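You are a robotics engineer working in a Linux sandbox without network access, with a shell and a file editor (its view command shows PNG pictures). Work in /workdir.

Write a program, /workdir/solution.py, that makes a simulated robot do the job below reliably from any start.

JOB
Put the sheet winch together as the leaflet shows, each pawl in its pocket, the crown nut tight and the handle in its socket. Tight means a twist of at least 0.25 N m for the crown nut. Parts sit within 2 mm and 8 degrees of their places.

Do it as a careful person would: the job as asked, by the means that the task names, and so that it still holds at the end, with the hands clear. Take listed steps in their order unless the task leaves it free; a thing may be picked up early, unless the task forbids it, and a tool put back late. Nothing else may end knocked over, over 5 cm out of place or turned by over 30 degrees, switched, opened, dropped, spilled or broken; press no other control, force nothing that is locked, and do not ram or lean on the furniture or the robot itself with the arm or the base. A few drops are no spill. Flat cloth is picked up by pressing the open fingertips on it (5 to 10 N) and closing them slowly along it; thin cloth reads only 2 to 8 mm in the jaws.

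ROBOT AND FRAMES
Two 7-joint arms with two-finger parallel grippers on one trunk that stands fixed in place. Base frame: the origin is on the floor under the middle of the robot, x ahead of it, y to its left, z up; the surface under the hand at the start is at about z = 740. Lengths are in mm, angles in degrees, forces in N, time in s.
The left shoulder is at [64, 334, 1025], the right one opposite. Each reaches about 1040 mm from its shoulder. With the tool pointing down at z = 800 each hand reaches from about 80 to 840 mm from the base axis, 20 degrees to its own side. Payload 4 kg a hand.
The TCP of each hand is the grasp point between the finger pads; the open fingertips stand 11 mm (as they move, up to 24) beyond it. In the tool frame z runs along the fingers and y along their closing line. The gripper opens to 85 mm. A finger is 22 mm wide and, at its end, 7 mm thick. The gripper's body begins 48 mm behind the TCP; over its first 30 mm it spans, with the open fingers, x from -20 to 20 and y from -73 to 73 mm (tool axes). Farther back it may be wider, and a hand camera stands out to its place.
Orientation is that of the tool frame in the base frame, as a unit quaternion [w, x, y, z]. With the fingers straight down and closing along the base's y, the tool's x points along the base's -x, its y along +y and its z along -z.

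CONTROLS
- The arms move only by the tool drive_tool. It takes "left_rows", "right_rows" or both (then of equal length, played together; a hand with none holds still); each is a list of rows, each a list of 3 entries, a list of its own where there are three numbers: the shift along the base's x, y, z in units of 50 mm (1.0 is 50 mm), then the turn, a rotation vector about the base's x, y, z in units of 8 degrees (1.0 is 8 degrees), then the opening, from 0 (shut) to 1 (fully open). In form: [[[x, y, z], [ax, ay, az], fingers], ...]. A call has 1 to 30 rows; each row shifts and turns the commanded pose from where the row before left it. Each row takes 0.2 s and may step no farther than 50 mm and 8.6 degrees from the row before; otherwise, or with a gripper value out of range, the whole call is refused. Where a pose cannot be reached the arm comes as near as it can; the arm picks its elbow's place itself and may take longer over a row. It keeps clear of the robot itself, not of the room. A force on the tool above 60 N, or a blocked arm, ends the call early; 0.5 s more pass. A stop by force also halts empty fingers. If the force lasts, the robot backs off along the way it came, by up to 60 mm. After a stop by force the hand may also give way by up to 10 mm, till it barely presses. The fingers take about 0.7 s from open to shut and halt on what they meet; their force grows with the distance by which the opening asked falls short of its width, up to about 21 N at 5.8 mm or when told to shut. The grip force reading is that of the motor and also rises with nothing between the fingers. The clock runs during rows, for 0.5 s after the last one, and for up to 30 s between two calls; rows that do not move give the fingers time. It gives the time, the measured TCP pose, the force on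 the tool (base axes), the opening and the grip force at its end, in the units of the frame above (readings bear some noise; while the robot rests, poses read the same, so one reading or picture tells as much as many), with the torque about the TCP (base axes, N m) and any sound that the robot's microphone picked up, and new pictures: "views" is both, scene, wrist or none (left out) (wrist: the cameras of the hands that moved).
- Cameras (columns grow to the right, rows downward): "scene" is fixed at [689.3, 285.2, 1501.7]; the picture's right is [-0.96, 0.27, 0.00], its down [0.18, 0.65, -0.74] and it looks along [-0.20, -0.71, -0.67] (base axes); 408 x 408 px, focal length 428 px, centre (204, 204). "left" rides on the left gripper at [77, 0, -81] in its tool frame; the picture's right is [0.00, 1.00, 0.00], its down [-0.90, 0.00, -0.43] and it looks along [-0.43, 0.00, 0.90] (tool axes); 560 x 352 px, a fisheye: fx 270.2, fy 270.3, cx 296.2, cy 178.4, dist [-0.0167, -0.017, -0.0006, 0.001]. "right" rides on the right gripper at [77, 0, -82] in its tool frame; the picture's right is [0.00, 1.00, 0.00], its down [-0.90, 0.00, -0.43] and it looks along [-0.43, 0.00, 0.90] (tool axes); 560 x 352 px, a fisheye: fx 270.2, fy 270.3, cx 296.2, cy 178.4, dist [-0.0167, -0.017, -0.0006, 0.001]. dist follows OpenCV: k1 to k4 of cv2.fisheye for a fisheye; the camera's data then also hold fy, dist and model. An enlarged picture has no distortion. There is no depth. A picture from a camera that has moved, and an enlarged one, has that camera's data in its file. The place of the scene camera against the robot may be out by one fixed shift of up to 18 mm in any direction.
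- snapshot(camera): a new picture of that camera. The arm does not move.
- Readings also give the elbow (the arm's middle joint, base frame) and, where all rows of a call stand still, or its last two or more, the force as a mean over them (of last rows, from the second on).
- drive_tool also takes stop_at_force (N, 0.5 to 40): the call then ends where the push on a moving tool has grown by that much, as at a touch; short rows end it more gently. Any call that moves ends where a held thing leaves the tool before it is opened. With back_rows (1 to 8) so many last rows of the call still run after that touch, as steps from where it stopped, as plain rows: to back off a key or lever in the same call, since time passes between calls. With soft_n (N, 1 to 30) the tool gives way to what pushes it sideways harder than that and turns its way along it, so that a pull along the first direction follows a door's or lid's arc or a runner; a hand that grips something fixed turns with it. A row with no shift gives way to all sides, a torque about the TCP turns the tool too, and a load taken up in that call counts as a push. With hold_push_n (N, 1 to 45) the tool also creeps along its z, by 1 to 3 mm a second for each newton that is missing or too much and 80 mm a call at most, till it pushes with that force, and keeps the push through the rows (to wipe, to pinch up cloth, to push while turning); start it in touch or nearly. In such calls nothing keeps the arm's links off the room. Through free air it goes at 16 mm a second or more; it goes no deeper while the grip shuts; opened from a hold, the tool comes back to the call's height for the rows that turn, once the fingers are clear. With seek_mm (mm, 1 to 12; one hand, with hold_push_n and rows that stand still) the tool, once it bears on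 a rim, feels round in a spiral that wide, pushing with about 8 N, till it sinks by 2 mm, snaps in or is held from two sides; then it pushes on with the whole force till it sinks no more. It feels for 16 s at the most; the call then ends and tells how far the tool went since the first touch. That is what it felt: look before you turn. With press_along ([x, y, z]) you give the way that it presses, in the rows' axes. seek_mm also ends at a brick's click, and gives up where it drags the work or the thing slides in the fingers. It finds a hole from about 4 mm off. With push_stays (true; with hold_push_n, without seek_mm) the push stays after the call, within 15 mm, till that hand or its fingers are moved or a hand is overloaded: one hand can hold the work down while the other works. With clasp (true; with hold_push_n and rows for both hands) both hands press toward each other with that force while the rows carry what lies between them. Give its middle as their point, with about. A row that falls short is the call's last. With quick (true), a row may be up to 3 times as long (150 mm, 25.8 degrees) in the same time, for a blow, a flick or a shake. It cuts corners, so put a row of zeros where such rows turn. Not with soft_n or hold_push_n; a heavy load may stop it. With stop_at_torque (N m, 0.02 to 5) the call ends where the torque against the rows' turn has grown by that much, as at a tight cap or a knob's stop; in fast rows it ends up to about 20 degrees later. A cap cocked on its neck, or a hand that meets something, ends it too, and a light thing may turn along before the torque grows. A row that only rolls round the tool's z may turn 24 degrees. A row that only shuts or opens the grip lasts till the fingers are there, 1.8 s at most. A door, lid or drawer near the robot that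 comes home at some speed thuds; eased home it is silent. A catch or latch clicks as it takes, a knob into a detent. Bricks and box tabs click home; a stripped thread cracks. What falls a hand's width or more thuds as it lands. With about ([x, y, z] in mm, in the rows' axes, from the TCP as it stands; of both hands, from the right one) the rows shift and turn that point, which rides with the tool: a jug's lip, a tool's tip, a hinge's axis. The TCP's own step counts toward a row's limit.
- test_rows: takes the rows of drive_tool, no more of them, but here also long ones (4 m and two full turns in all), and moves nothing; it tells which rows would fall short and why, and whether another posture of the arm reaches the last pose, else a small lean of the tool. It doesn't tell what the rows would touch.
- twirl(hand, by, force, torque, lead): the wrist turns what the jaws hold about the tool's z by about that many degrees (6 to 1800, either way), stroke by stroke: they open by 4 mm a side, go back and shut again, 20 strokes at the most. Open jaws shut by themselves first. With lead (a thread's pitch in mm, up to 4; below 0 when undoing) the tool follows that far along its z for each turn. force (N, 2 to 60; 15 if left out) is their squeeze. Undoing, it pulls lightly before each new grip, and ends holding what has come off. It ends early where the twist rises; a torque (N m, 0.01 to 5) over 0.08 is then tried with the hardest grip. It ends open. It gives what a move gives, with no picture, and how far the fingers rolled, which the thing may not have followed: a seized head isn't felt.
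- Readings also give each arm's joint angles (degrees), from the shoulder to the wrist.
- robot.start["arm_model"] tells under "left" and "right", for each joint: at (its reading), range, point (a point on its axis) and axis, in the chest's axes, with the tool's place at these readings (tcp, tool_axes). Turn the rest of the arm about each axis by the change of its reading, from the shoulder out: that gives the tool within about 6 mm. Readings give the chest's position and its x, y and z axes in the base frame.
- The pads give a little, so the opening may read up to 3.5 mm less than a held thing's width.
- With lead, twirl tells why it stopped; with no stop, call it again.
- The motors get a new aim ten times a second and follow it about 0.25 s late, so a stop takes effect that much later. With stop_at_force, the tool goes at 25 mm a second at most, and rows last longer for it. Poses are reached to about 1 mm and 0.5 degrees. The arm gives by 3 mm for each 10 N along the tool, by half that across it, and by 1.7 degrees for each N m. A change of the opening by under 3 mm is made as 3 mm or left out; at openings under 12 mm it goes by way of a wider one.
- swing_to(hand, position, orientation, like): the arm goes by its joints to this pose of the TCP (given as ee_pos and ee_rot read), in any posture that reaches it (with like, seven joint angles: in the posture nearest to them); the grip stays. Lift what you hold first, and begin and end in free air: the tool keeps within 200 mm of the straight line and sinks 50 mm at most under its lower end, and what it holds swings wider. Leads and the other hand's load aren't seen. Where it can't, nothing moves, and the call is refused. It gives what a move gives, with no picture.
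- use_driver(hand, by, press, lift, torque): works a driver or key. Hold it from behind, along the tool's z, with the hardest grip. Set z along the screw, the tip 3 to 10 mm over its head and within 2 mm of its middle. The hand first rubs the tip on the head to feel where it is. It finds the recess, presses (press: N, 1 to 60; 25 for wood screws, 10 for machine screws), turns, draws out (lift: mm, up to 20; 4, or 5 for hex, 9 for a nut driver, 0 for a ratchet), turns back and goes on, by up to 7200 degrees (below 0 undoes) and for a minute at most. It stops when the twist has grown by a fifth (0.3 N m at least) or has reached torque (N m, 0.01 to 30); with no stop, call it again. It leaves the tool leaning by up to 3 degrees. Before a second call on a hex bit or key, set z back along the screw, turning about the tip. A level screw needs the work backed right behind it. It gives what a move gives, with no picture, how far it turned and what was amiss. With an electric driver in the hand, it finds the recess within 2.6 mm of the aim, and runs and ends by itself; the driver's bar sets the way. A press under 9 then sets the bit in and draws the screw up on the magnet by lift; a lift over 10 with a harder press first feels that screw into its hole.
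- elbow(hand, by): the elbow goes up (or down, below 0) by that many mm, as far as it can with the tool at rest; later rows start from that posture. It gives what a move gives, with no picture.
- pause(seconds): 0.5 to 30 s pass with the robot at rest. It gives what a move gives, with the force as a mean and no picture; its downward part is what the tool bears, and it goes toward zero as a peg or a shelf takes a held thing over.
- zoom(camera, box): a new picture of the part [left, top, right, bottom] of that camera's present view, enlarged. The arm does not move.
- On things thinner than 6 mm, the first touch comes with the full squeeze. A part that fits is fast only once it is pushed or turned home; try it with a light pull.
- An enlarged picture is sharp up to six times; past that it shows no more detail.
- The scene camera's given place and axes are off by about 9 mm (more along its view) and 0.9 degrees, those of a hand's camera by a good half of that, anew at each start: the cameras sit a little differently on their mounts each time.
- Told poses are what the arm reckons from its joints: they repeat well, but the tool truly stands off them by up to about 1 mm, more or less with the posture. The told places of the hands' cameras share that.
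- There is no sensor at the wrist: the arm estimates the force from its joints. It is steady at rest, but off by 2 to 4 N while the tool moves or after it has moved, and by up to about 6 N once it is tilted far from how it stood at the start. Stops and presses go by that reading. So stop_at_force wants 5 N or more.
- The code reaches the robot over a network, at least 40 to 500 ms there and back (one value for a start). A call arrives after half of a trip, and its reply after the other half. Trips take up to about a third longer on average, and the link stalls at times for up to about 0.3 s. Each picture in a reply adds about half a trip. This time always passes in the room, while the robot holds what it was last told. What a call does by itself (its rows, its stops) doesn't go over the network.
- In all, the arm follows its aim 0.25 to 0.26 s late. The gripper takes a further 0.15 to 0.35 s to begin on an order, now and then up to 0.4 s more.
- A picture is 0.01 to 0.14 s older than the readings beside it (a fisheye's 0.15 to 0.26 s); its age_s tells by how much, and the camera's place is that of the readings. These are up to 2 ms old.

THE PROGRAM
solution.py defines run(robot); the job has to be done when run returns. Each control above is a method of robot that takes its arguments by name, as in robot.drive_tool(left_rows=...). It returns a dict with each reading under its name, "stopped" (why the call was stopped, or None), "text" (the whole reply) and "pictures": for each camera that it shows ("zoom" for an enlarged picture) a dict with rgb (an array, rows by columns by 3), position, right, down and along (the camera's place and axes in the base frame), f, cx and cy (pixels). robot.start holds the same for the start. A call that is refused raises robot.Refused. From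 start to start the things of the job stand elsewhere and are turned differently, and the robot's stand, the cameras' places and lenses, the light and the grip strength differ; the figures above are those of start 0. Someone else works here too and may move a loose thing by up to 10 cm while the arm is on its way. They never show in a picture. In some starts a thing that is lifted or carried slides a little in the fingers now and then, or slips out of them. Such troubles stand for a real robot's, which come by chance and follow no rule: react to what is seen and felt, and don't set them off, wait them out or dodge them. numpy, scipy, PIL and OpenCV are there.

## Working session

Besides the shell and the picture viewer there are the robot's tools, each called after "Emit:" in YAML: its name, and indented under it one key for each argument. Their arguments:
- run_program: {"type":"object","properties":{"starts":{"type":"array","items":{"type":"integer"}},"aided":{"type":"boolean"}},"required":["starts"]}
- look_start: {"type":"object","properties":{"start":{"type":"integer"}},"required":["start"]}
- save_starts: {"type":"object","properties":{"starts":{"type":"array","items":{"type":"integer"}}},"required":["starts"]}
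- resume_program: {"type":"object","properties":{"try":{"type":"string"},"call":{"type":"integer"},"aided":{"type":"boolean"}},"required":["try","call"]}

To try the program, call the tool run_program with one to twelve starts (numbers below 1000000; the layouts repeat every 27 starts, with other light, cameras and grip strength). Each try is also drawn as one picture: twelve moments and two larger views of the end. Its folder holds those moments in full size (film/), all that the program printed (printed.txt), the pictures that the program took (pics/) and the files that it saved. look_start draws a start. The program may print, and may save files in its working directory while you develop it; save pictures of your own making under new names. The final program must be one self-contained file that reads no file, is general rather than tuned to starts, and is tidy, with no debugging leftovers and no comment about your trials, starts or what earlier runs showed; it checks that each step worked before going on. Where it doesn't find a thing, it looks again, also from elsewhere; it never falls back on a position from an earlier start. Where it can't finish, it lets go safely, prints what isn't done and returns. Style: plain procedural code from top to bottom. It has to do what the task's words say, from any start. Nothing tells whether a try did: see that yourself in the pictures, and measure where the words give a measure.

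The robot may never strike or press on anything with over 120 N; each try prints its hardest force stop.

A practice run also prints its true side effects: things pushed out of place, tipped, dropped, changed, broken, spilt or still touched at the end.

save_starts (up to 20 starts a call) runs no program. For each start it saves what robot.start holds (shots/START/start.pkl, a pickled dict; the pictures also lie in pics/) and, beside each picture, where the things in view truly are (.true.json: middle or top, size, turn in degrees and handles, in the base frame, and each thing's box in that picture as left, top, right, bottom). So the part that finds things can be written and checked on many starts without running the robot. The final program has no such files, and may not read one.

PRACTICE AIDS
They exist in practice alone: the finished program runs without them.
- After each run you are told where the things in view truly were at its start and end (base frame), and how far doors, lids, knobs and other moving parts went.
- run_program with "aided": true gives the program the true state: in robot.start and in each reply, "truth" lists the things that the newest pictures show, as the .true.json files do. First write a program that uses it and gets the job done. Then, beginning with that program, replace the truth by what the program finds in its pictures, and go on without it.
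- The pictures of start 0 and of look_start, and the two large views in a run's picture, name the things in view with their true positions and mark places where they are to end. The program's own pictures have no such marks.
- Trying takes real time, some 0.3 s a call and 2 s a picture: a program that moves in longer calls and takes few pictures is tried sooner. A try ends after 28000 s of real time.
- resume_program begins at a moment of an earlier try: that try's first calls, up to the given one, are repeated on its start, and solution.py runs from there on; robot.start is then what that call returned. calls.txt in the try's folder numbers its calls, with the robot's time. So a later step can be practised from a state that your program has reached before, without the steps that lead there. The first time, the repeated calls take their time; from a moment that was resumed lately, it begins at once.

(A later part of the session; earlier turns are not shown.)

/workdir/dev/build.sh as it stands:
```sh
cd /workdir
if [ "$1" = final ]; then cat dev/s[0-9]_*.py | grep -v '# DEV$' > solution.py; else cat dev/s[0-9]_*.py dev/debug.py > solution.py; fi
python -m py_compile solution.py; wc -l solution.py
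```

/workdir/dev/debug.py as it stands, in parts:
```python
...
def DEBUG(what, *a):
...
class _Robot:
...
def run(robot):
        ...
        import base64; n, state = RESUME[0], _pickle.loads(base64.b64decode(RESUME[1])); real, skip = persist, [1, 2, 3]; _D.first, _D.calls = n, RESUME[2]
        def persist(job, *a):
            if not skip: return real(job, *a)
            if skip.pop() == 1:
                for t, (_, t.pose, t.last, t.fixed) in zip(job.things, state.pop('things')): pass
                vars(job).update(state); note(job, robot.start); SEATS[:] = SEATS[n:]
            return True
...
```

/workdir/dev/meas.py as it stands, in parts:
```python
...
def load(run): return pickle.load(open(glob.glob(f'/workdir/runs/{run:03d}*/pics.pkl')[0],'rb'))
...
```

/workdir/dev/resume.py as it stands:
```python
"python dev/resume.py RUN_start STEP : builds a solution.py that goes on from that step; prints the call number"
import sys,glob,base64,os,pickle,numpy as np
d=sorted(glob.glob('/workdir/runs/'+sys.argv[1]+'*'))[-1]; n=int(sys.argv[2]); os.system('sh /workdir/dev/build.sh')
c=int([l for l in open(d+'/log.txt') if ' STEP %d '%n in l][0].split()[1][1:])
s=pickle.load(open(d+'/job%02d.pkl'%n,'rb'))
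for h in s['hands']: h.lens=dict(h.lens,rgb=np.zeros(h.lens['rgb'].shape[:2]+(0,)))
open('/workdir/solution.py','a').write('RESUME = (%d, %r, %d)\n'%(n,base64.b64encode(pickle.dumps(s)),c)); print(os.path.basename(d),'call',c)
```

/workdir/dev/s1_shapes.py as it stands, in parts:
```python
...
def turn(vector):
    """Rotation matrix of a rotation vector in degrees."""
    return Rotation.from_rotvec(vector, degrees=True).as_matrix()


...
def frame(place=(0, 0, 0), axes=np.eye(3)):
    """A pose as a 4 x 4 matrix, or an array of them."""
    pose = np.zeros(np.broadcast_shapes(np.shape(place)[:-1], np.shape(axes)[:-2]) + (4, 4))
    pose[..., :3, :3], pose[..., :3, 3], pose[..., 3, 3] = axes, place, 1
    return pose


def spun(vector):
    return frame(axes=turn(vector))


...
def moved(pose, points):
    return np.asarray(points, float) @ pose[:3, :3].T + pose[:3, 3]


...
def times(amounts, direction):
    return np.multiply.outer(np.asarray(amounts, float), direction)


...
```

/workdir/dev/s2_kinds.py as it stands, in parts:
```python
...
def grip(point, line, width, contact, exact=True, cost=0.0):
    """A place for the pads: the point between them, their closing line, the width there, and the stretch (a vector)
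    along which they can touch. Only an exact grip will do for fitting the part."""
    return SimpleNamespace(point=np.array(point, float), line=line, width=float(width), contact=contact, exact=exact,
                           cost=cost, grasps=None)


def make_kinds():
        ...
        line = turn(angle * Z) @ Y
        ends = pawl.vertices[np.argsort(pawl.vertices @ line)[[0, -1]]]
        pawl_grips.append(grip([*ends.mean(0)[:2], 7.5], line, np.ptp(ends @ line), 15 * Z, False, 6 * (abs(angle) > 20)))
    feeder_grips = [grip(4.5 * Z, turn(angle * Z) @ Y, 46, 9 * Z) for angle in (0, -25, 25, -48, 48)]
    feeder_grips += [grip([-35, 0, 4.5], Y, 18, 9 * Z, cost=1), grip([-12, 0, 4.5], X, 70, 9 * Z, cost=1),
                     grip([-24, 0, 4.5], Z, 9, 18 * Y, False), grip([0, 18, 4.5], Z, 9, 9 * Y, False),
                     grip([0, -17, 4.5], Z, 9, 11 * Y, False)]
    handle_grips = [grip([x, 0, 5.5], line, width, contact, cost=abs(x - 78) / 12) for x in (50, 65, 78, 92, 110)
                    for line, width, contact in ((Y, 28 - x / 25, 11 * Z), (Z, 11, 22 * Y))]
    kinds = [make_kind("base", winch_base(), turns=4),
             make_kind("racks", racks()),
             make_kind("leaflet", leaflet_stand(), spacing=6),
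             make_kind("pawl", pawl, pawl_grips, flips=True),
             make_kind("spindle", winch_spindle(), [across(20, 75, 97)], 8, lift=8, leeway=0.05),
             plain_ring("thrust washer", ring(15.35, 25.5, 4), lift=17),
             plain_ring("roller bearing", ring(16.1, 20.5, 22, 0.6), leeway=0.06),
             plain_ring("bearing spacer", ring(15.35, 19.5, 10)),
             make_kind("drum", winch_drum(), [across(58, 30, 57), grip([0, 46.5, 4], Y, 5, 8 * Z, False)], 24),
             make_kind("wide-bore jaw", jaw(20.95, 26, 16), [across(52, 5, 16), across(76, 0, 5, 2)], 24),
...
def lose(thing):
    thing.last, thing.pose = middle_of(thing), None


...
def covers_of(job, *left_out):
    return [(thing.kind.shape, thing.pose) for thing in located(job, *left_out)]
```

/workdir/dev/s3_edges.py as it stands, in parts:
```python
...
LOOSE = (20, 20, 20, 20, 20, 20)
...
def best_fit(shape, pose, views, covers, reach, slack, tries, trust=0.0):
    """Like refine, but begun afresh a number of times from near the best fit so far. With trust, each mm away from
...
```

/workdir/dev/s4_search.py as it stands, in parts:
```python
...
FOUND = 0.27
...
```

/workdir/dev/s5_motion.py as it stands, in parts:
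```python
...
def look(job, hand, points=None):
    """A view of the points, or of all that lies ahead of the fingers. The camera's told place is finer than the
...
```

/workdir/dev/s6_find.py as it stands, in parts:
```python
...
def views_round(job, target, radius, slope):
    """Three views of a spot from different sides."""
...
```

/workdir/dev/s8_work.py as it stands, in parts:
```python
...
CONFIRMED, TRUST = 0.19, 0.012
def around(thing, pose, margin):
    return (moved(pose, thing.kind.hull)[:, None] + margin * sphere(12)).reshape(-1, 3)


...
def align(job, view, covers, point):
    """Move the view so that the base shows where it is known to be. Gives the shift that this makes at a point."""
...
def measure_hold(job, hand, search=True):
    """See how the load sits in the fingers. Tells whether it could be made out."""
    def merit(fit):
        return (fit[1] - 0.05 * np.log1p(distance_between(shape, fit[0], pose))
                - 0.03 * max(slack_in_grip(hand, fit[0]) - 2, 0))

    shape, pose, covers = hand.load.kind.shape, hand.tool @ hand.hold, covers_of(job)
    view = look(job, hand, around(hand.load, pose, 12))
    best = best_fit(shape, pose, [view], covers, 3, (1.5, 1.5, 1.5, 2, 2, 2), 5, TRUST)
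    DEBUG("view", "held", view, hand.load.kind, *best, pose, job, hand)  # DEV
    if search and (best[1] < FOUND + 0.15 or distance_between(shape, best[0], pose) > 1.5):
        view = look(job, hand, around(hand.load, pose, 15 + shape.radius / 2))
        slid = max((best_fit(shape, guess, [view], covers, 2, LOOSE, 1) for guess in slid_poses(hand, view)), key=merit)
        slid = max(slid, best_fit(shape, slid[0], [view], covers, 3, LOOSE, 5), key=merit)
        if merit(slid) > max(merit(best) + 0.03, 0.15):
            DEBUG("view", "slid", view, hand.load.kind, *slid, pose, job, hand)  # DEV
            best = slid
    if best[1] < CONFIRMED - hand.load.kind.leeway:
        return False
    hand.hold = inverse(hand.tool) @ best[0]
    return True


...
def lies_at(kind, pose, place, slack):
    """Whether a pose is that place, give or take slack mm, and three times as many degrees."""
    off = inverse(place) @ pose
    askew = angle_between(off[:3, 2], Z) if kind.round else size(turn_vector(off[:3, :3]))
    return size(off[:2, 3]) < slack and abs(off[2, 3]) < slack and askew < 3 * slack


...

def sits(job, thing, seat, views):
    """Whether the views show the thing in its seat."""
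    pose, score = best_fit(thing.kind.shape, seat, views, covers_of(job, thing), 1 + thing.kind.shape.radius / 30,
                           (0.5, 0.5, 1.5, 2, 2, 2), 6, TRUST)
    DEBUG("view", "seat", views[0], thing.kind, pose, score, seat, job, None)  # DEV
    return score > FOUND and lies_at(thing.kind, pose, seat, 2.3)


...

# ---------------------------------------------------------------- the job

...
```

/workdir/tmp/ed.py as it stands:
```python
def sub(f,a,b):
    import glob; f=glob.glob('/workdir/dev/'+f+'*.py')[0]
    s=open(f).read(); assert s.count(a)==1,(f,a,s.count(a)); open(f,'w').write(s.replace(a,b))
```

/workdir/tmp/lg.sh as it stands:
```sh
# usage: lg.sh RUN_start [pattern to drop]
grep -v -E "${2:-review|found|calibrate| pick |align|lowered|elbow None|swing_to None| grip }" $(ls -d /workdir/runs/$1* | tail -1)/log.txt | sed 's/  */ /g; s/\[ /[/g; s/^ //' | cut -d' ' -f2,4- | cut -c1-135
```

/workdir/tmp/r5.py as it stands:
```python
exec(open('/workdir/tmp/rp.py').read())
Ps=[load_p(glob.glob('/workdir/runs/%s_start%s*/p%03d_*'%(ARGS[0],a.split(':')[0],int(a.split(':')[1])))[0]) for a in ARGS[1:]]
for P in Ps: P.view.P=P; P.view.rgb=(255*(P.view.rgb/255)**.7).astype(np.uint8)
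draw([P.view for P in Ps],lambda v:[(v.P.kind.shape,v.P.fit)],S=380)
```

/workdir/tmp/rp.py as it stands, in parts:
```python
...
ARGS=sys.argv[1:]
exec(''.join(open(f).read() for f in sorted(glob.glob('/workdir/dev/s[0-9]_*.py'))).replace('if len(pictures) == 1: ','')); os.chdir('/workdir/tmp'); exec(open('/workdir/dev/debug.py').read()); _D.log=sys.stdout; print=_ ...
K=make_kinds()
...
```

```bash
cd /workdir; export OMP_NUM_THREADS=1; cat > tmp/e.py <<'E'
exec(open('/workdir/tmp/ed.py').read())
f='/workdir/dev/s8_work.py'; s=open(f).read()
a=s.index('def sits('); b=s.index('# ---------------------------------------------------------------- the job')
s=s[:a]+'''def seat_score(job, thing, seat, views):
    """How clearly the views show the thing in its seat."""
    pose, score = best_fit(thing.kind.shape, seat, views, covers_of(job, thing), 1 + thing.kind.shape.radius / 30,
                           (0.5, 0.5, 1.5, 2, 2, 2), 6, TRUST)
    DEBUG("view", "seat", views[0], thing.kind, pose, score, seat, job, None)  # DEV
    return score * lies_at(thing.kind, pose, seat, 2.3)


def fit_on_post(job, kind, seat, views):
    """The best pose of a part that has not come down to its seat or points another way, and its score."""
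    guesses = [*frame(times(np.arange(0, job.table + 180 - seat[2, 3], 6), Z)) @ seat,
               *seat @ spun(times(np.arange(0, 360, 360 if kind.round else 400 / kind.shape.radius), Z))]
    fits = [best_fit(kind.shape, guess, views, covers_of(job), 5, LOOSE, 2) for guess in guesses]
    return max([fit for fit in fits if fit[0][2, 3] > seat[2, 3] - 2], key=lambda fit: fit[1], default=(seat, 0))


def check_seat(job, hand, thing, seat):
    """Look whether the thing sits: with the hand that has put it there, and if in doubt from other sides. If it does
    not, see whether it is elsewhere on the post. The nylon washer has to show clearly: it is like the hub below it."""
    kind, clear = thing.kind, FOUND + 0.25 * (thing.kind.name == "nylon washer")
    thing.pose, thing.fixed = seat, True
    if hand and seat_score(job, thing, seat, [look(job, hand, around(thing, seat, 10))]) > clear:
        return True
    try:
        views = views_round(job, moved(job.base.pose, 80 * Z), 100 + kind.shape.radius, 1.0)
    finally:
        thing.fixed = False
        lose(thing)
    for view in views:
        align(job, view, covers_of(job, job.base) + [(kind.shape, seat)], seat[:3, 3])
    seated = seat_score(job, thing, seat, views)
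    pose, score = (seat, 0) if seated > clear else fit_on_post(job, kind, seat, views)
    DEBUG("view", "post", views[0], kind, pose, score, seat, job, None) if score else 0  # DEV
    if score > clear + 0.08:
        thing.pose, thing.fixed = pose, lies_at(kind, pose, seat, 2.3)
    elif seated > clear - kind.leeway - 0.08 * bool(hand):
        thing.pose, thing.fixed = seat, True
    return thing.fixed


'''+s[b:]
open(f,'w').write(s)
sub('s8','merit(best) + 0.03, 0.15)','merit(best) + 0.03 + hand.load.kind.leeway, 0.15)')
E
python tmp/e.py; time python tmp/b2.py '021*'; sh tmp/lg.sh 021_start57 | grep -A25 "STEP 6" | head -40
```

```text
57/p028_held pawl 0.4 2.2
57/p058_held roller bearing 0.18 14.7
pawl 25 slide errors [ 4.7 99.   2.   2.3  2.2  1.6  3.3  2.3 99.   3.1  1.8  4.   2.8] slack 1.2
spindle 5 slide errors [6.8 5.1 2.4] slack 0.6
thrust w 5 slide errors [99.] slack 0.7
roller b 13 slide errors [12.  12.6  2.8 14.9  4.8  3. ] slack 4.5
bearing  5 slide errors [3.8] slack 1.3
drum 4 slide errors [] slack 0.9
wide-bor 4 slide errors [] slack 0.7
stripper 4 slide errors [] slack 0.8
crown ja 4 slide errors [] slack 0.7
nylon wa 4 slide errors [] slack 1.3
feeder a 4 slide errors [] slack 0.8
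crown nu 4 slide errors [] slack 1.6
handle 5 slide errors [8.3 2.8 5.3] slack 0.2
c366 STEP 6 roller bearing 481
c366 plan roller bearing right cost 4.06 w 41.0 lean 45 44 hold [7. 0. 19.6] at [533.6 -161.6 768.6] to [650.5 -129.4 784. ] [-0. -0. 1
c377 v043 held roller bearing 0.36 [-0.7 0. 0.6] [-0.2 0.2 -0.1]
c378 v044 slid roller bearing 0.36 [0.6 -3.3 -0.1] [-3.4 0.7 4.6]
c382 v045 held roller bearing 0.24 [0.4 -0. -0.2] [-0.2 -0.1 -0. ]
c383 v046 slid roller bearing 0.33 [6.1 -14.2 -3.5] [6.6 4.2 0.5]
c386 v047 seat roller bearing 0.23 [-0.1 -0.1 -0.2] [0.3 -0.2 -0.7]
c395 v048 seat roller bearing 0.27 [-0.1 0.1 0.7] [0.1 0.5 -0.3]
c395 v049 post roller bearing 0.27 [-0.1 0.1 0.7] [-0. 0.5 -1.4]
c395 PRINT Trying again: the roller bearing is not in its seat
c404 v050 seat roller bearing 0.27 [-0. 0.1 0.7] [0. 0.4 0. ]
c404 v051 post roller bearing 0.27 [-0.1 0.1 0.7] [0.1 0.5 6.9]
c413 plan roller bearing right cost 3.63 w 41.0 lean 45 45 hold [7. 0. 18.1] at [489.3 35. 767.7] to [650.5 -129.4 787. ] [-0. -0. 1.]
c423 v053 held roller bearing 0.32 [-0.4 -0.7 -0.3] [0.2 -0.1 0.7]
c424 v054 slid roller bearing 0.49 [-3.8 12.8 -3.3] [-5.3 -1.9 2. ]
c428 v055 held roller bearing 0.51 [0.1 0.1 0.5] [-0.1 -0.1 -0. ]
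c430 call drive_tool stopped in row 11 (right hand): the force on the tool changed by as much as was asked; the commanded pose now lies
c431 call drive_tool stopped in row 3 (right hand): it sank and bears again, or is held from two sides; the commanded pose is now the m
c432 call drive_tool stopped in row 4 (right hand): the force on the tool changed by as much as was asked; the commanded pose now lies 
c433 call drive_tool None the right tool went since the first touch: [0.7, -9.9, -2.4]
c434 call drive_tool stopped in row 6 (right hand): the force on the tool changed by as much as was asked; the commanded pose now lies 
c435 v056 held roller bearing 0.07 [-2.5 0.5 0.2] [-1.6 -0.6 0. ]
c436 v057 slid roller bearing 0.32 [3.8 -13.9 3.8] [-97.4 -23.3 3.7]
c440 v058 held roller bearing 0.18 [1. 1. -1.7] [-0.3 0.1 0.7]
c441 v059 slid roller bearing 0.4 [2.9 -12.2 4.5] [-95. -21.2 2.9]
c442 PRINT Trying again: the roller bearing sits badly in the fingers
real	2m28.836s
user	2m21.074s
sys	0m8.079s
```

```bash
cd /workdir; export OMP_NUM_THREADS=1; python tmp/r5.py 021 57:53 57:54 57:43 57:47 >/dev/null; sh dev/build.sh; cat tmp/fake.py | head -30
```

```text
1828 solution.py
"kinematic stand-in for the robot, to shake out plain bugs"
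import pickle,sys,os,time,numpy as np
sys.path[:0]=['/workdir','/workdir/tmp']
import solution as S
from truths import truth
class Fake:
    Refused=RuntimeError
    def __init__(s,n):
        s.start=pickle.load(open(f'/workdir/shots/{n}/start.pkl','rb')); s.start['truth']=truth(n); s.r=dict(s.start); s.rows=0
    def drive_tool(s,**k):
        for h in('left','right'):
            for d,w,o in k.get(h+'_rows',[]):
                assert np.linalg.norm(d)<=1 and np.linalg.norm(w)<=1.07 and 0<=o<=1; s.rows+=1
                s.r[h+'_ee_pos']=np.array(s.r[h+'_ee_pos'])+np.array(d)*50
                s.r[h+'_ee_rot']=np.roll((S.Rotation.from_rotvec(np.array(w)*8,degrees=True)*S.Rotation.from_quat(np.roll(s.r[h+'_ee_rot'],-1))).as_quat(),1)
            if h+'_rows' in k:
                H=S.make_hand(s.start,h); T=S.frame(s.r[h+'_ee_pos'],S.Rotation.from_quat(np.roll(s.r[h+'_ee_rot'],-1)).as_matrix()); p=S.posture(H,T)
                s.r[h+'_joint angles']=[0]*6+[H.roll_sign*p[3]]; s.r[h+'_elbow']=p[4]
        s.r['stopped']=None; return s.r
    def zoom(s,camera,box=None): p=s.start['pictures'][camera]; return dict(pictures={'zoom':p,camera:p},truth=[])
    snapshot=zoom
    def test_rows(s,**k): return {}
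os.chdir('/workdir/tmp')
for n in map(int,sys.argv[1:]):
    t=time.time(); f=Fake(n); S.run(f); print(n,f.rows,'rows',len(open('log.txt').readlines()),round(time.time()-t,1),'s')
```

View /workdir/tmp/m.png

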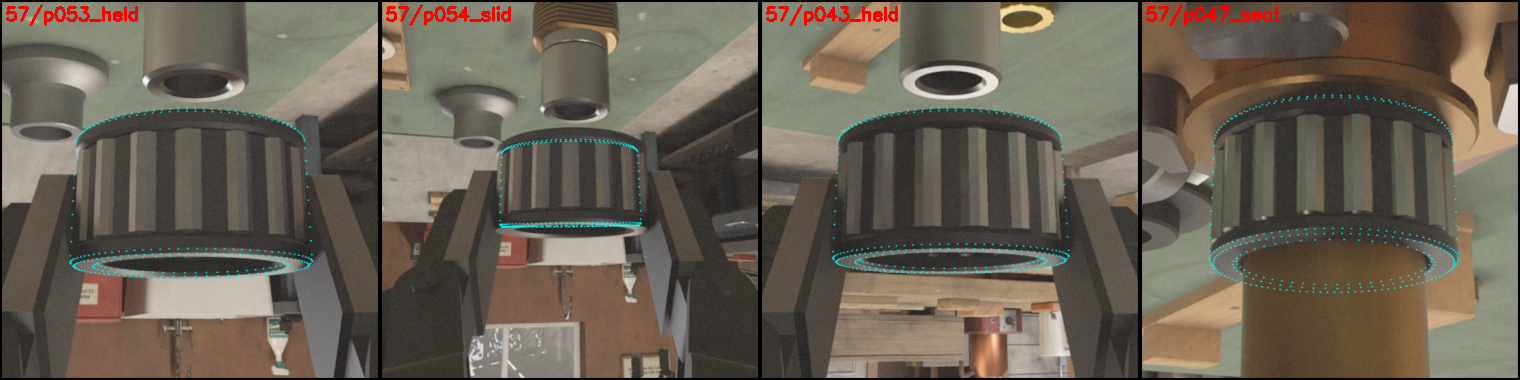

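Emit:
run_program:
  starts: [82,96,97,98,99,100]

```text
start 82: the program ran to its end; ended at 962 s after 431 calls; force stops 0; side effects: none; picture: runs/022_start82/film.png
truly, at the start (base frame, mm): pawl middle [434.0, 300.0, 747.0], turned 104.0 degrees; pawl middle [333.0, 653.0, 747.0], turned 150.0 degrees; pawl middle [658.0, 605.0, 747.0], turned -58.0 degrees; pawl middle [503.0, 732.0, 747.0], turned -126.0 degrees; winch spindle middle [707.0, 453.0, 796.0], turned -45.0 degrees; thrust washer middle [339.0, 801.0, 759.0], turned -43.0 degrees; roller bearing middle [290.0, 584.0, 751.0], turned -106.0 degrees; bearing spacer middle [288.0, 474.0, 745.0], turned -88.0 degrees; roller bearing middle [601.0, 386.0, 751.0], turned -171.0 degrees; winch drum middle [159.0, 688.0, 768.0], turned -162.0 degrees; wide-bore jaw middle [405.0, 405.0, 748.0], turned -68.0 degrees; stripper ring middle [682.0, 171.0, 745.0], turned -4.0 degrees; crown jaw middle [561.0, 292.0, 747.0], turned 19.0 degrees; nylon washer middle [399.0, 746.0, 759.0], turned -45.0 degrees; feeder arm middle [380.0, 546.0, 745.0], turned -158.0 degrees; winch handle middle [769.0, 390.0, 758.0], turned -8.0 degrees
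truly, at the end (base frame, mm): pawl middle [550.0, 475.0, 776.0], turned 0.0 degrees; pawl middle [482.0, 473.0, 776.0], turned -180.0 degrees; pawl middle [516.0, 508.0, 776.0], turned 90.0 degrees; pawl middle [517.0, 440.0, 776.0], turned -90.0 degrees; winch spindle middle [516.0, 474.0, 860.0], turned -165.0 degrees; thrust washer middle [516.0, 474.0, 783.0], turned -104.0 degrees; roller bearing middle [516.0, 474.0, 828.0], turned 126.0 degrees; bearing spacer middle [516.0, 474.0, 812.0], turned 95.0 degrees; roller bearing middle [516.0, 474.0, 796.0], turned -175.0 degrees; winch drum middle [516.0, 473.0, 802.0], turned 80.0 degrees; wide-bore jaw middle [516.0, 474.0, 839.0], turned -13.0 degrees; stripper ring middle [516.0, 474.0, 841.0], turned 26.0 degrees; crown jaw middle [516.0, 474.0, 854.0], turned -9.0 degrees; nylon washer middle [516.0, 474.0, 863.0], turned -87.0 degrees; feeder arm middle [508.0, 466.0, 857.0], turned -46.0 degrees; winch handle middle [571.0, 419.0, 936.0], turned -45.0 degrees
Trying again: the roller bearing is not where it was
The winch is together.

start 96: the program ran to its end; ended at 1130 s after 509 calls; force stops 0; side effects: none; picture: runs/022_start96/film.png
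truly, at the start (base frame, mm): pawl middle [491.0, -150.0, 747.0], turned -178.0 degrees; pawl middle [477.0, 43.0, 747.0], turned -150.0 degrees; pawl middle [512.0, 161.0, 747.0], turned 17.0 degrees; pawl middle [547.0, 3.0, 747.0], turned 175.0 degrees; winch spindle middle [770.0, -280.0, 796.0], turned -90.0 degrees; thrust washer middle [760.0, 230.0, 759.0], turned -90.0 degrees; roller bearing middle [490.0, -40.0, 751.0], turned 63.0 degrees; bearing spacer middle [655.0, 322.0, 745.0], turned 162.0 degrees; roller bearing middle [746.0, -37.0, 751.0], turned -137.0 degrees; winch drum middle [536.0, 269.0, 768.0], turned -34.0 degrees; wide-bore jaw middle [613.0, -449.0, 748.0], turned -15.0 degrees; stripper ring middle [491.0, -440.0, 745.0], turned -25.0 degrees; crown jaw middle [611.0, -279.0, 747.0], turned -110.0 degrees; nylon washer middle [760.0, 140.0, 759.0], turned -92.0 degrees; feeder arm middle [624.0, 37.0, 745.0], turned 92.0 degrees; winch handle middle [830.0, -592.0, 754.0], turned 62.0 degrees
truly, at the end (base frame, mm): pawl middle [675.0, -154.0, 776.0], turned -45.0 degrees; pawl middle [626.0, -107.0, 776.0], turned 135.0 degrees; pawl middle [627.0, -154.0, 776.0], turned -135.0 degrees; pawl middle [673.0, -106.0, 776.0], turned 46.0 degrees; winch spindle middle [650.0, -131.0, 860.0], turned -101.0 degrees; thrust washer middle [650.0, -130.0, 783.0], turned -20.0 degrees; roller bearing middle [650.0, -130.0, 828.0], turned -87.0 degrees; bearing spacer middle [650.0, -130.0, 812.0], turned 151.0 degrees; roller bearing middle [650.0, -130.0, 796.0], turned -118.0 degrees; winch drum middle [650.0, -129.0, 802.0], turned 3.0 degrees; wide-bore jaw middle [650.0, -130.0, 839.0], turned 15.0 degrees; stripper ring middle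 [650.0, -130.0, 841.0], turned -41.0 degrees; crown jaw middle [650.0, -130.0, 854.0], turned -98.0 degrees; nylon washer middle [650.0, -130.0, 863.0], turned 138.0 degrees; feeder arm middle [638.0, -130.0, 857.0], turned -90.0 degrees; winch handle middle [830.0, -592.0, 754.0], turned 62.0 degrees
Trying again: the pawl was not gripped
Trying again: the nylon washer was not gripped
Trying again: there is no way to take hold of the handle
Trying again: there is no way to take hold of the handle
gave up (dev limit)

start 97: the program ran to its end; ended at 1508 s after 632 calls; force stops 0; side effects: none; picture: runs/022_start97/film.png
truly, at the start (base frame, mm): pawl middle [602.0, -171.0, 747.0], turned 80.0 degrees; pawl middle [564.0, 32.0, 747.0], turned 111.0 degrees; pawl middle [482.0, 283.0, 747.0], turned -47.0 degrees; pawl middle [531.0, 179.0, 747.0], turned -37.0 degrees; winch spindle middle [770.0, -230.0, 796.0], turned -90.0 degrees; thrust washer middle [765.0, 273.0, 759.0], turned -88.0 degrees; roller bearing middle [906.0, 198.0, 751.0], turned -157.0 degrees; bearing spacer middle [538.0, 244.0, 745.0], turned -117.0 degrees; roller bearing middle [658.0, 80.0, 751.0], turned 77.0 degrees; winch drum middle [778.0, -91.0, 768.0], turned -4.0 degrees; wide-bore jaw middle [537.0, -94.0, 748.0], turned 33.0 degrees; stripper ring middle [484.0, -389.0, 745.0], turned -62.0 degrees; crown jaw middle [683.0, -268.0, 747.0], turned 4.0 degrees; nylon washer middle [760.0, 195.0, 759.0], turned -90.0 degrees; feeder arm middle [651.0, 322.0, 745.0], turned -88.0 degrees; winch handle middle [534.0, -325.0, 781.0], turned 107.0 degrees
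truly, at the end (base frame, mm): pawl middle [625.0, -57.0, 776.0], turned 134.0 degrees; pawl middle [673.0, -55.0, 776.0], turned 44.0 degrees; pawl middle [627.0, -104.0, 776.0], turned -135.0 degrees; pawl middle [674.0, -104.0, 776.0], turned -45.0 degrees; winch spindle middle [650.0, -80.0, 860.0], turned -66.0 degrees; thrust washer middle [650.0, -80.0, 783.0], turned -22.0 degrees; roller bearing middle [650.0, -80.0, 828.0], turned -131.0 degrees; bearing spacer middle [650.0, -80.0, 812.0], turned -8.0 degrees; roller bearing middle [650.0, -80.0, 796.0], turned -156.0 degrees; winch drum middle [650.0, -80.0, 802.0], turned 12.0 degrees; wide-bore jaw middle [650.0, -80.0, 839.0], turned -125.0 degrees; stripper ring middle [649.0, -80.0, 841.0], turned -55.0 degrees; crown jaw middle [650.0, -80.0, 854.0], turned 24.0 degrees; nylon washer middle [650.0, -80.0, 863.0], turned -138.0 degrees; feeder arm middle [638.0, -80.0, 857.0], turned -92.0 degrees; winch handle middle [650.0, -158.0, 937.0], turned -90.0 degrees
Trying again: the pawl was not gripped
Trying again: the pawl slipped out of the fingers
Trying again: the pawl slipped out of the fingers
Trying again: the feeder arm slipped out of the fingers
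The winch is together.

start 98: the program ran to its end; ended at 1107 s after 465 calls; force stops 0; side effects: none; picture: runs/022_start98/film.png
truly, at the start (base frame, mm): pawl middle [521.0, 93.0, 747.0], turned -36.0 degrees; pawl middle [704.0, 269.0, 747.0], turned 102.0 degrees; pawl middle [764.0, -160.0, 747.0], turned -121.0 degrees; pawl middle [640.0, 131.0, 747.0], turned 36.0 degrees; winch spindle middle [770.0, -280.0, 796.0], turned -90.0 degrees; thrust washer middle [760.0, 230.0, 759.0], turned -90.0 degrees; roller bearing middle [830.0, -13.0, 751.0], turned -94.0 degrees; bearing spacer middle [518.0, -76.0, 745.0], turned -176.0 degrees; roller bearing middle [847.0, 206.0, 751.0], turned 28.0 degrees; winch drum middle [553.0, 183.0, 768.0], turned -80.0 degrees; wide-bore jaw middle [634.0, -268.0, 748.0], turned 52.0 degrees; stripper ring middle [483.0, -459.0, 745.0], turned -64.0 degrees; crown jaw middle [642.0, 2.0, 747.0], turned 69.0 degrees; nylon washer middle [761.0, 138.0, 759.0], turned -92.0 degrees; feeder arm middle [532.0, 333.0, 745.0], turned 29.0 degrees; winch handle middle [584.0, -479.0, 781.0], turned -160.0 degrees
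truly, at the end (base frame, mm): pawl middle [674.0, -153.0, 776.0], turned -45.0 degrees; pawl middle [627.0, -154.0, 776.0], turned -135.0 degrees; pawl middle [626.0, -107.0, 776.0], turned 135.0 degrees; winch spindle middle [650.0, -130.0, 860.0], turned -90.0 degrees; thrust washer middle [650.0, -130.0, 783.0], turned -17.0 degrees; roller bearing middle [650.0, -130.0, 796.0], turned -140.0 degrees; bearing spacer middle [650.0, -130.0, 812.0], turned -1.0 degrees; roller bearing middle [650.0, -130.0, 828.0], turned 13.0 degrees; winch drum middle [650.0, -130.0, 802.0], turned -168.0 degrees; wide-bore jaw middle [650.0, -130.0, 839.0], turned 60.0 degrees; stripper ring middle [650.0, -130.0, 841.0], turned 86.0 degrees; crown jaw middle [651.0, -130.0, 854.0], turned 29.0 degrees; nylon washer middle [650.0, -130.0, 863.0], turned -162.0 degrees; feeder arm middle [638.0, -130.0, 857.0], turned -90.0 degrees; winch handle middle [651.0, -208.0, 936.0], turned -90.0 degrees; crown nut middle [650.0, -130.0, 880.0], turned -88.0 degrees
The winch is together.

start 99: the program ran to its end; ended at 958 s after 403 calls; force stops 0; side effects: none; picture: runs/022_start99/film.png
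truly, at the start (base frame, mm): pawl middle [719.0, -131.0, 747.0], turned 174.0 degrees; pawl middle [601.0, -316.0, 747.0], turned -173.0 degrees; pawl middle [596.0, -211.0, 747.0], turned -138.0 degrees; pawl middle [693.0, -359.0, 747.0], turned -132.0 degrees; winch spindle middle [523.0, -707.0, 796.0], turned -135.0 degrees; thrust washer middle [877.0, -339.0, 759.0], turned -135.0 degrees; roller bearing middle [740.0, -559.0, 751.0], turned -154.0 degrees; bearing spacer middle [939.0, -238.0, 745.0], turned -47.0 degrees; roller bearing middle [320.0, -457.0, 751.0], turned 119.0 degrees; winch drum middle [751.0, -262.0, 768.0], turned -144.0 degrees; wide-bore jaw middle [391.0, -539.0, 748.0], turned 45.0 degrees; stripper ring middle [205.0, -725.0, 745.0], turned 33.0 degrees; crown jaw middle [433.0, -647.0, 747.0], turned -71.0 degrees; nylon washer middle [817.0, -399.0, 759.0], turned -127.0 degrees; feeder arm middle [654.0, -466.0, 745.0], turned -104.0 degrees; winch handle middle [622.0, -634.0, 781.0], turned 66.0 degrees
truly, at the end (base frame, mm): pawl middle [511.0, -517.0, 776.0], turned -180.0 degrees; pawl middle [546.0, -549.0, 776.0], turned -90.0 degrees; pawl middle [544.0, -483.0, 776.0], turned 90.0 degrees; pawl middle [578.0, -516.0, 776.0], turned 0.0 degrees; winch spindle middle [544.0, -516.0, 860.0], turned -143.0 degrees; roller bearing middle [544.0, -516.0, 796.0], turned 37.0 degrees; bearing spacer middle [544.0, -516.0, 812.0], turned 60.0 degrees; roller bearing middle [544.0, -516.0, 828.0], turned 59.0 degrees; winch drum middle [544.0, -516.0, 802.0], turned -32.0 degrees; wide-bore jaw middle [545.0, -516.0, 839.0], turned 2.0 degrees; stripper ring middle [544.0, -516.0, 841.0], turned 94.0 degrees; crown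 jaw middle [544.0, -517.0, 854.0], turned -97.0 degrees; nylon washer middle [545.0, -516.0, 863.0], turned -43.0 degrees; feeder arm middle [536.0, -508.0, 857.0], turned -135.0 degrees; winch handle middle [489.0, -570.0, 938.0], turned -135.0 degrees; crown nut middle [544.0, -516.0, 880.0], turned 122.0 degrees
The winch is together.

start 100: the program ran to its end; ended at 1358 s after 524 calls; force stops 0; side effects: none; picture: runs/022_start100/film.png
truly, at the start (base frame, mm): pawl middle [499.0, 175.0, 747.0], turned -124.0 degrees; pawl middle [698.0, 269.0, 747.0], turned 148.0 degrees; pawl middle [543.0, -226.0, 747.0], turned -90.0 degrees; pawl middle [538.0, -185.0, 747.0], turned 83.0 degrees; winch spindle middle [770.0, -280.0, 796.0], turned -90.0 degrees; thrust washer middle [757.0, 237.0, 759.0], turned -93.0 degrees; roller bearing middle [617.0, -239.0, 751.0], turned 156.0 degrees; bearing spacer middle [532.0, -83.0, 745.0], turned 170.0 degrees; roller bearing middle [637.0, -34.0, 751.0], turned 118.0 degrees; winch drum middle [612.0, 199.0, 768.0], turned 78.0 degrees; wide-bore jaw middle [632.0, 68.0, 748.0], turned 28.0 degrees; stripper ring middle [576.0, -371.0, 745.0], turned -44.0 degrees; crown jaw middle [795.0, -127.0, 747.0], turned -165.0 degrees; nylon washer middle [757.0, 141.0, 759.0], turned -89.0 degrees; feeder arm middle [804.0, 30.0, 750.0], turned 24.0 degrees; winch handle middle [639.0, -381.0, 781.0], turned -92.0 degrees
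truly, at the end (base frame, mm): pawl middle [625.0, -107.0, 776.0], turned 135.0 degrees; pawl middle [627.0, -154.0, 776.0], turned -135.0 degrees; pawl middle [674.0, -153.0, 776.0], turned -45.0 degrees; pawl middle [674.0, -106.0, 776.0], turned 45.0 degrees; winch spindle middle [650.0, -130.0, 860.0], turned -97.0 degrees; thrust washer middle [650.0, -130.0, 783.0], turned 2.0 degrees; roller bearing middle [650.0, -130.0, 828.0], turned -15.0 degrees; bearing spacer middle [650.0, -131.0, 812.0], turned 52.0 degrees; roller bearing middle [650.0, -131.0, 796.0], turned 120.0 degrees; winch drum middle [650.0, -131.0, 802.0], turned 72.0 degrees; wide-bore jaw middle [650.0, -130.0, 839.0], turned 9.0 degrees; stripper ring middle [650.0, -130.0, 841.0], turned -46.0 degrees; crown jaw middle [651.0, -130.0, 854.0], turned 178.0 degrees; nylon washer middle [650.0, -130.0, 863.0], turned -164.0 degrees; feeder arm middle [638.0, -130.0, 857.0], turned -91.0 degrees; winch handle middle [648.0, -207.0, 939.0], turned -90.0 degrees
Trying again: the wide-bore jaw slipped out of the fingers
The winch is together.
```

```bash
cd /workdir; for s in 82 97 98 99 100; do echo == $s; grep -A40 "STEP 16" runs/022_start$s/log.txt | grep -v -E "review|align|slid" | tail -7 | cut -d' ' -f2,4- | cut -c1-170; done; grep -E "found handle|review handle|NO PLAN|NO ROUTE" runs/022_start96/log.txt | cut -c1-150; cat runs/022_start100/printed.txt | tail -3; ls runs/022_start100/film
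```

```text
== 82
c416 v075 pick handle 0.29 [-1.3 -1.4 -0.7] [ 0.8  0.5 -0.9]
c418 grip 25.3 24.88 [-0.5  0.2 -0.2]
c422 v076 held handle 0.43 [ 0.8 -0.8 -2.9] [1.8 1.9 0.3]
c426 v077 held handle 0.41 [ 0.2  0.1 -0.3] [0.6 0.4 0.1]
c426 lowered [ 0.3 -0.6  0.4]
c429 v078 seat handle 0.3 [ 0.5 -0.4 -1.8] [0.2 0.8 0.1]
c431 PRINT The winch is together.
== 97
c617 v083 pick handle 0.59 [ 0.1 -0.5 -0.3] [-0.  -0.7 -0.2]
c619 grip 25.2 24.88 [0.6 0.2 0.7]
c624 v084 held handle 0.46 [-0.9 -0.6  0.1] [ 0.4 -0.   0.2]
c627 v085 held handle 0.48 [-0.1  0.1  0.1] [ 0.2 -0.1  0.1]
c627 lowered [ 0.7 -0.   1. ]
c630 v086 seat handle 0.51 [ 0.3 -1.6 -3. ] [ 2.4 -0.   0.1]
c632 PRINT The winch is together.
== 98
c450 v075 pick handle 0.56 [ 0.1 -0.8  0.2] [0.5 0.7 0.1]
c452 grip 25.1 24.88 [ 0.4 -0.3 -0.1]
c456 v076 held handle 0.42 [ 0.4  0.3 -0.1] [ 0.8  0.1 -0.4]
c460 v077 held handle 0.51 [0.  1.2 0.4] [ 0.2 -0.3  0.1]
c460 lowered [1.1 1.6 0.2]
c463 v078 seat handle 0.5 [ 1.   0.1 -3. ] [3.2 0.1 0.2]
c465 PRINT The winch is together.
== 99
c387 v069 pick handle 0.49 [-0.8 -0.2 -0.1] [-0.  -0.4  0.1]
c389 grip 25.1 24.88 [ 0.  -0.1  0.7]
c394 v070 held handle 0.31 [0.1 0.2 0. ] [ 0.1 -0.   0.2]
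c398 v071 held handle 0.35 [-0.  -0.1  0.1] [ 0.3 -0.4 -0.1]
c398 lowered [-0.5 -0.2  0.3]
c401 v072 seat handle 0.47 [-1.9 -0.  -0.8] [ 0.2 -0.8 -0.6]
c403 PRINT The winch is together.
== 100
c509 v077 pick handle 0.55 [ 0.6 -0.5 -0. ] [ 0.1 -0.3  0.1]
c511 grip 25.2 24.88 [-0.4  0.1 -0.2]
c515 v078 held handle 0.36 [-0.6 -0.8 -0.4] [1.4 0.1 0.2]
c519 v079 held handle 0.39 [-0.2  0.6  0.1] [-0.   0.3  0.1]
c519 lowered [-0.5  0.3  0.9]
c522 v080 seat handle 0.51 [-1.2 -0.2 -0.8] [ 0.4 -0.6 -0.5]
c524 PRINT The winch is together.
 209 c98 t108 found handle [ 828.9 -590.8  754.5] up [-0.   1.   0.1] 0.44 0
1423 c509 t1130 NO PLAN handle True
1424 c509 t1130 NO PLAN handle False
1424 c509 t1130 NO PLAN handle True
1425 c509 t1130 NO PLAN handle False
Trying again: the wide-bore jaw slipped out of the fingers
The winch is together.
00_0s.png
01_49s.png
02_91s.png
03_131s.png
04_227s.png
05_325s.png
06_406s.png
07_575s.png
08_793s.png
09_981s.png
10_1154s.png
11_1358s.png
```

```bash
cd /workdir; export OMP_NUM_THREADS=1; cat > tmp/e.py <<'E'
exec(open('/workdir/tmp/ed.py').read())
sub('s2','''(Z, 11, 22 * Y))]
''','''(Z, 11, 22 * Y))]
    handle_grips += [grip([150, 0, 55], turn(angle * Z) @ X, 26.8, 30 * Z, False, 8) for angle in (0, 45, 90, 135)]
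''')
E
python tmp/e.py; python tmp/t9.py 022_start96:handle; time python tmp/t6.py 022_start96 | tail -5 | cut -c1-200; cat tmp/truths.py
```

```text
handle bench [ 179.  -461.7   14.3] low -0.3 x [ 0.5  0.9 -0. ] base [ 648.5 -129.6] [('racks', 31)]
   w 26.0 [50.   0.   5.5] 1896 l 0 room -99.0/0 | r 0 room -99.0/0
   w 11.0 [50.   0.   5.5] 2624 l 0 room -99.0/0 | r 0 room -99.0/0
   w 25.4 [65.   0.   5.5] 1910 l 0 room -99.0/0 | r 0 room -99.0/0
   w 11.0 [65.   0.   5.5] 2708 l 0 room -99.0/0 | r 0 room -99.0/0
   w 24.88 [78.   0.   5.5] 2012 l 0 room -99.0/0 | r 0 room -99.0/0
   w 11.0 [78.   0.   5.5] 2648 l 0 room -99.0/0 | r 0 room -99.0/0
   w 24.32 [92.   0.   5.5] 1975 l 0 room -99.0/0 | r 0 room -99.0/0
   w 11.0 [92.   0.   5.5] 2534 l 0 room -99.0/0 | r 0 room -99.0/0
   w 23.6 [110.    0.    5.5] 1826 l 0 room -99.0/0 | r 0 room -99.0/0
   w 11.0 [110.    0.    5.5] 2196 l 0 room -99.0/0 | r 0 room -99.0/0
   w 26.8 [150.   0.  55.] 2920 l 0 room -99.0/0 | r 199 room 20.9/10
   w 26.8 [150.   0.  55.] 2638 l 0 room -99.0/0 | r 0 room -99.0/0
   w 26.8 [150.   0.  55.] 2634 l 0 room -99.0/0 | r 0 room -99.0/0
   w 26.8 [150.   0.  55.] 2630 l 0 room -99.0/0 | r 0 room -99.0/0
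  37 c0 t0 NO PLAN handle True
  39 c0 t0 ASIDE handle right cost 35.5 w 26.8 lean 33 30 hold [ 19.9 -75.3   8. ] at [ 874.7 -529.4  770.7] to [559.7  45.9 754.2] [0. 1. 0.]
  53 c0 t0 plan handle right cost 9.04 w 11.0 lean 3 89 hold [  3.3 -26.5  17.5] at [565.3 124.2 770.4] to [ 648.5 -129.6  908.2] [0. 0. 1.]
  55 c0 t0 plan handle right cost 0.96 w 24.88 lean 0 0 hold [  3.3   0.  -16.4] at [ 570.5 -129.9  923.8] to [ 648.5 -129.6  908.2] [ 0. -0.  1.]
  => handle 2
import json,glob,sys,numpy as np
def truth(s):
    out=[]
    for c in ['scene','right','left']:
        for t in json.load(open(f'/workdir/shots/{s}/pics/000_{c}.true.json'))['things']:
            if not any(t['name']==o['name'] and t.get('centre')==o.get('centre') for o in out): out.append(t)
    return out
if __name__=='__main__':
    from collections import defaultdict
    D=defaultdict(list)
    for s in range(29):
        for t in truth(s): D[t['name']].append((s,t))
    for n,l in D.items():
        print(n,len(l), set(tuple(t['size']) for s,t in l), set(k for s,t in l for k in t))
        if n in ('winch handle','feeder arm'):
            for s,t in l: print('   ',s,t['centre'],t['yaw'],t['tilt'],t['foot_top_z'])
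        else:
            print('   ',sorted(set((t['tilt'],t['foot_top_z'][1]-t['foot_top_z'][0]) for s,t in l)))
real	0m56.447s
user	0m55.867s
sys	0m0.547s
```

```bash
cd /workdir; sh dev/build.sh; python dev/resume.py 022_start96 16
```

```text
1829 solution.py
1829 solution.py
022_start96 call 509
```

Emit:
resume_program:
  try: "022_start96"
  call: 509

```text
start 96: the program ran to its end; ended at 1130 s after 0 calls; force stops 0; side effects: none; picture: runs/023_start96/film.png
truly, at the start (base frame, mm): pawl middle [491.0, -150.0, 747.0], turned -178.0 degrees; pawl middle [477.0, 43.0, 747.0], turned -150.0 degrees; pawl middle [512.0, 161.0, 747.0], turned 17.0 degrees; pawl middle [547.0, 3.0, 747.0], turned 175.0 degrees; winch spindle middle [770.0, -280.0, 796.0], turned -90.0 degrees; thrust washer middle [760.0, 230.0, 759.0], turned -90.0 degrees; roller bearing middle [490.0, -40.0, 751.0], turned 63.0 degrees; bearing spacer middle [655.0, 322.0, 745.0], turned 162.0 degrees; roller bearing middle [746.0, -37.0, 751.0], turned -137.0 degrees; winch drum middle [536.0, 269.0, 768.0], turned -34.0 degrees; wide-bore jaw middle [613.0, -449.0, 748.0], turned -15.0 degrees; stripper ring middle [491.0, -440.0, 745.0], turned -25.0 degrees; crown jaw middle [611.0, -279.0, 747.0], turned -110.0 degrees; nylon washer middle [760.0, 140.0, 759.0], turned -92.0 degrees; feeder arm middle [624.0, 37.0, 745.0], turned 92.0 degrees; winch handle middle [830.0, -592.0, 754.0], turned 62.0 degrees
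truly, at the end (base frame, mm): pawl middle [675.0, -154.0, 776.0], turned -45.0 degrees; pawl middle [626.0, -107.0, 776.0], turned 135.0 degrees; pawl middle [627.0, -154.0, 776.0], turned -135.0 degrees; pawl middle [673.0, -106.0, 776.0], turned 46.0 degrees; winch spindle middle [650.0, -131.0, 860.0], turned -101.0 degrees; thrust washer middle [650.0, -130.0, 783.0], turned -20.0 degrees; roller bearing middle [650.0, -130.0, 828.0], turned -87.0 degrees; bearing spacer middle [650.0, -130.0, 812.0], turned 151.0 degrees; roller bearing middle [650.0, -130.0, 796.0], turned -118.0 degrees; winch drum middle [650.0, -129.0, 802.0], turned 3.0 degrees; wide-bore jaw middle [650.0, -130.0, 839.0], turned 15.0 degrees; stripper ring middle [650.0, -130.0, 841.0], turned -41.0 degrees; crown jaw middle [650.0, -130.0, 854.0], turned -98.0 degrees; nylon washer middle [650.0, -130.0, 863.0], turned 138.0 degrees; feeder arm middle [638.0, -130.0, 857.0], turned -90.0 degrees; winch handle middle [830.0, -592.0, 754.0], turned 62.0 degrees
CRASH, see log.txt
```

```bash
cd /workdir; tail -20 runs/023_start96/log.txt | cut -c1-200; cat dev/resume.py
```

```text
1027 c509 t0 CRASH Traceback (most recent call last):
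  File "solution.py", line 1827, in run
    try: _run(_Robot(robot))
         ~~~~^^^^^^^^^^^^^^^
  File "solution.py", line 1764, in run
    job = SimpleNamespace(robot=robot, hands=[make_hand(robot.start, name) for name in ("left", "right")], things=things,
                                              ~~~~~~~~~^^^^^^^^^^^^^^^^^^^
  File "solution.py", line 825, in make_hand
    lens=start["pictures"][name], mount=np.eye(4), calibrated=False, offset=np.zeros(3),
         ~~~~~~~~~~~~~~~~~^^^^^^
KeyError: 'left'

"python dev/resume.py RUN_start STEP : builds a solution.py that goes on from that step; prints the call number"
import sys,glob,base64,os,pickle,numpy as np
d=sorted(glob.glob('/workdir/runs/'+sys.argv[1]+'*'))[-1]; n=int(sys.argv[2]); os.system('sh /workdir/dev/build.sh')
c=int([l for l in open(d+'/log.txt') if ' STEP %d '%n in l][0].split()[1][1:])
s=pickle.load(open(d+'/job%02d.pkl'%n,'rb'))
for h in s['hands']: h.lens=dict(h.lens,rgb=np.zeros(h.lens['rgb'].shape[:2]+(0,)))
open('/workdir/solution.py','a').write('RESUME = (%d, %r, %d)\n'%(n,base64.b64encode(pickle.dumps(s)),c)); print(os.path.basename(d),'call',c)
```

```bash
cd /workdir; python - <<'E'
f='dev/debug.py'; s=open(f).read()
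s=s.replace("        def persist(job, *a):\n","        robot.start['pictures'] = dict(left=None, right=None)\n        def persist(job, *a):\n"); open(f,'w').write(s)
E
python dev/resume.py 022_start96 16
```

```text
1830 solution.py
022_start96 call 509
```

Emit:
resume_program:
  try: "022_start96"
  call: 509

```text
start 96: the program ran to its end; ended at 1324 s after 80 calls; force stops 0; side effects: none; picture: runs/024_start96/film.png
truly, at the start (base frame, mm): pawl middle [491.0, -150.0, 747.0], turned -178.0 degrees; pawl middle [477.0, 43.0, 747.0], turned -150.0 degrees; pawl middle [512.0, 161.0, 747.0], turned 17.0 degrees; pawl middle [547.0, 3.0, 747.0], turned 175.0 degrees; winch spindle middle [770.0, -280.0, 796.0], turned -90.0 degrees; thrust washer middle [760.0, 230.0, 759.0], turned -90.0 degrees; roller bearing middle [490.0, -40.0, 751.0], turned 63.0 degrees; bearing spacer middle [655.0, 322.0, 745.0], turned 162.0 degrees; roller bearing middle [746.0, -37.0, 751.0], turned -137.0 degrees; winch drum middle [536.0, 269.0, 768.0], turned -34.0 degrees; wide-bore jaw middle [613.0, -449.0, 748.0], turned -15.0 degrees; stripper ring middle [491.0, -440.0, 745.0], turned -25.0 degrees; crown jaw middle [611.0, -279.0, 747.0], turned -110.0 degrees; nylon washer middle [760.0, 140.0, 759.0], turned -92.0 degrees; feeder arm middle [624.0, 37.0, 745.0], turned 92.0 degrees; winch handle middle [830.0, -592.0, 754.0], turned 62.0 degrees
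truly, at the end (base frame, mm): winch spindle middle [650.0, -130.0, 860.0], turned -99.0 degrees; winch drum middle [650.0, -129.0, 802.0], turned 3.0 degrees; wide-bore jaw middle [650.0, -130.0, 839.0], turned 15.0 degrees; stripper ring middle [650.0, -130.0, 841.0], turned -41.0 degrees; crown jaw middle [650.0, -130.0, 854.0], turned -98.0 degrees; nylon washer middle [650.0, -130.0, 863.0], turned 138.0 degrees; feeder arm middle [638.0, -130.0, 857.0], turned -90.0 degrees; winch handle middle [650.0, -208.0, 937.0], turned -90.0 degrees; crown nut middle [650.0, -130.0, 880.0], turned -127.0 degrees
The winch is together.
```

```bash
cd /workdir; sh tmp/lg.sh 024_start96 | head -30; sh dev/build.sh
```

```text
c509 STEP 16 handle 119
c509 NO PLAN handle True
c509 ASIDE handle right cost 35.29 w 26.8 lean 33 30 hold [19.9 -75.3 8. ] at [874.7 -529.3 770.5] to [527.4 -27.6 754.2] [0. 1. 0.]
c520 v002 held handle 0.3 [0.2 -0.7 -0.1] [-0.5 -0.5 -0.1]
c547 plan handle left cost 9.27 w 11.0 lean 11 89 hold [3.2 -26.5 20.6] at [573.1 39.5 772.7] to [648.5 -129.6 908.2] [-0. 0. 1.]
c559 v004 held handle 0.48 [-0.7 0.1 -0.7] [-0.1 -0.1 0.6]
c563 v005 held handle 0.27 [-0. -0.6 0.2] [1.5 -1.7 -0.6]
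c565 plan handle right cost 0.97 w 24.88 lean 2 0 hold [3.3 0. -16.4] at [593.5 -75.2 923.9] to [648.5 -129.6 908.2] [0. -0. 1.]
c579 v007 held handle 0.39 [-0.3 -1.5 -1.9] [1.4 -1.2 0.1]
c583 v008 held handle 0.44 [-0.2 -0.5 -1. ] [1. -0.1 0. ]
c586 v009 seat handle 0.36 [0.3 -1.5 -3. ] [1.6 0.3 0. ]
c589 PRINT The winch is together.
1830 solution.py
```

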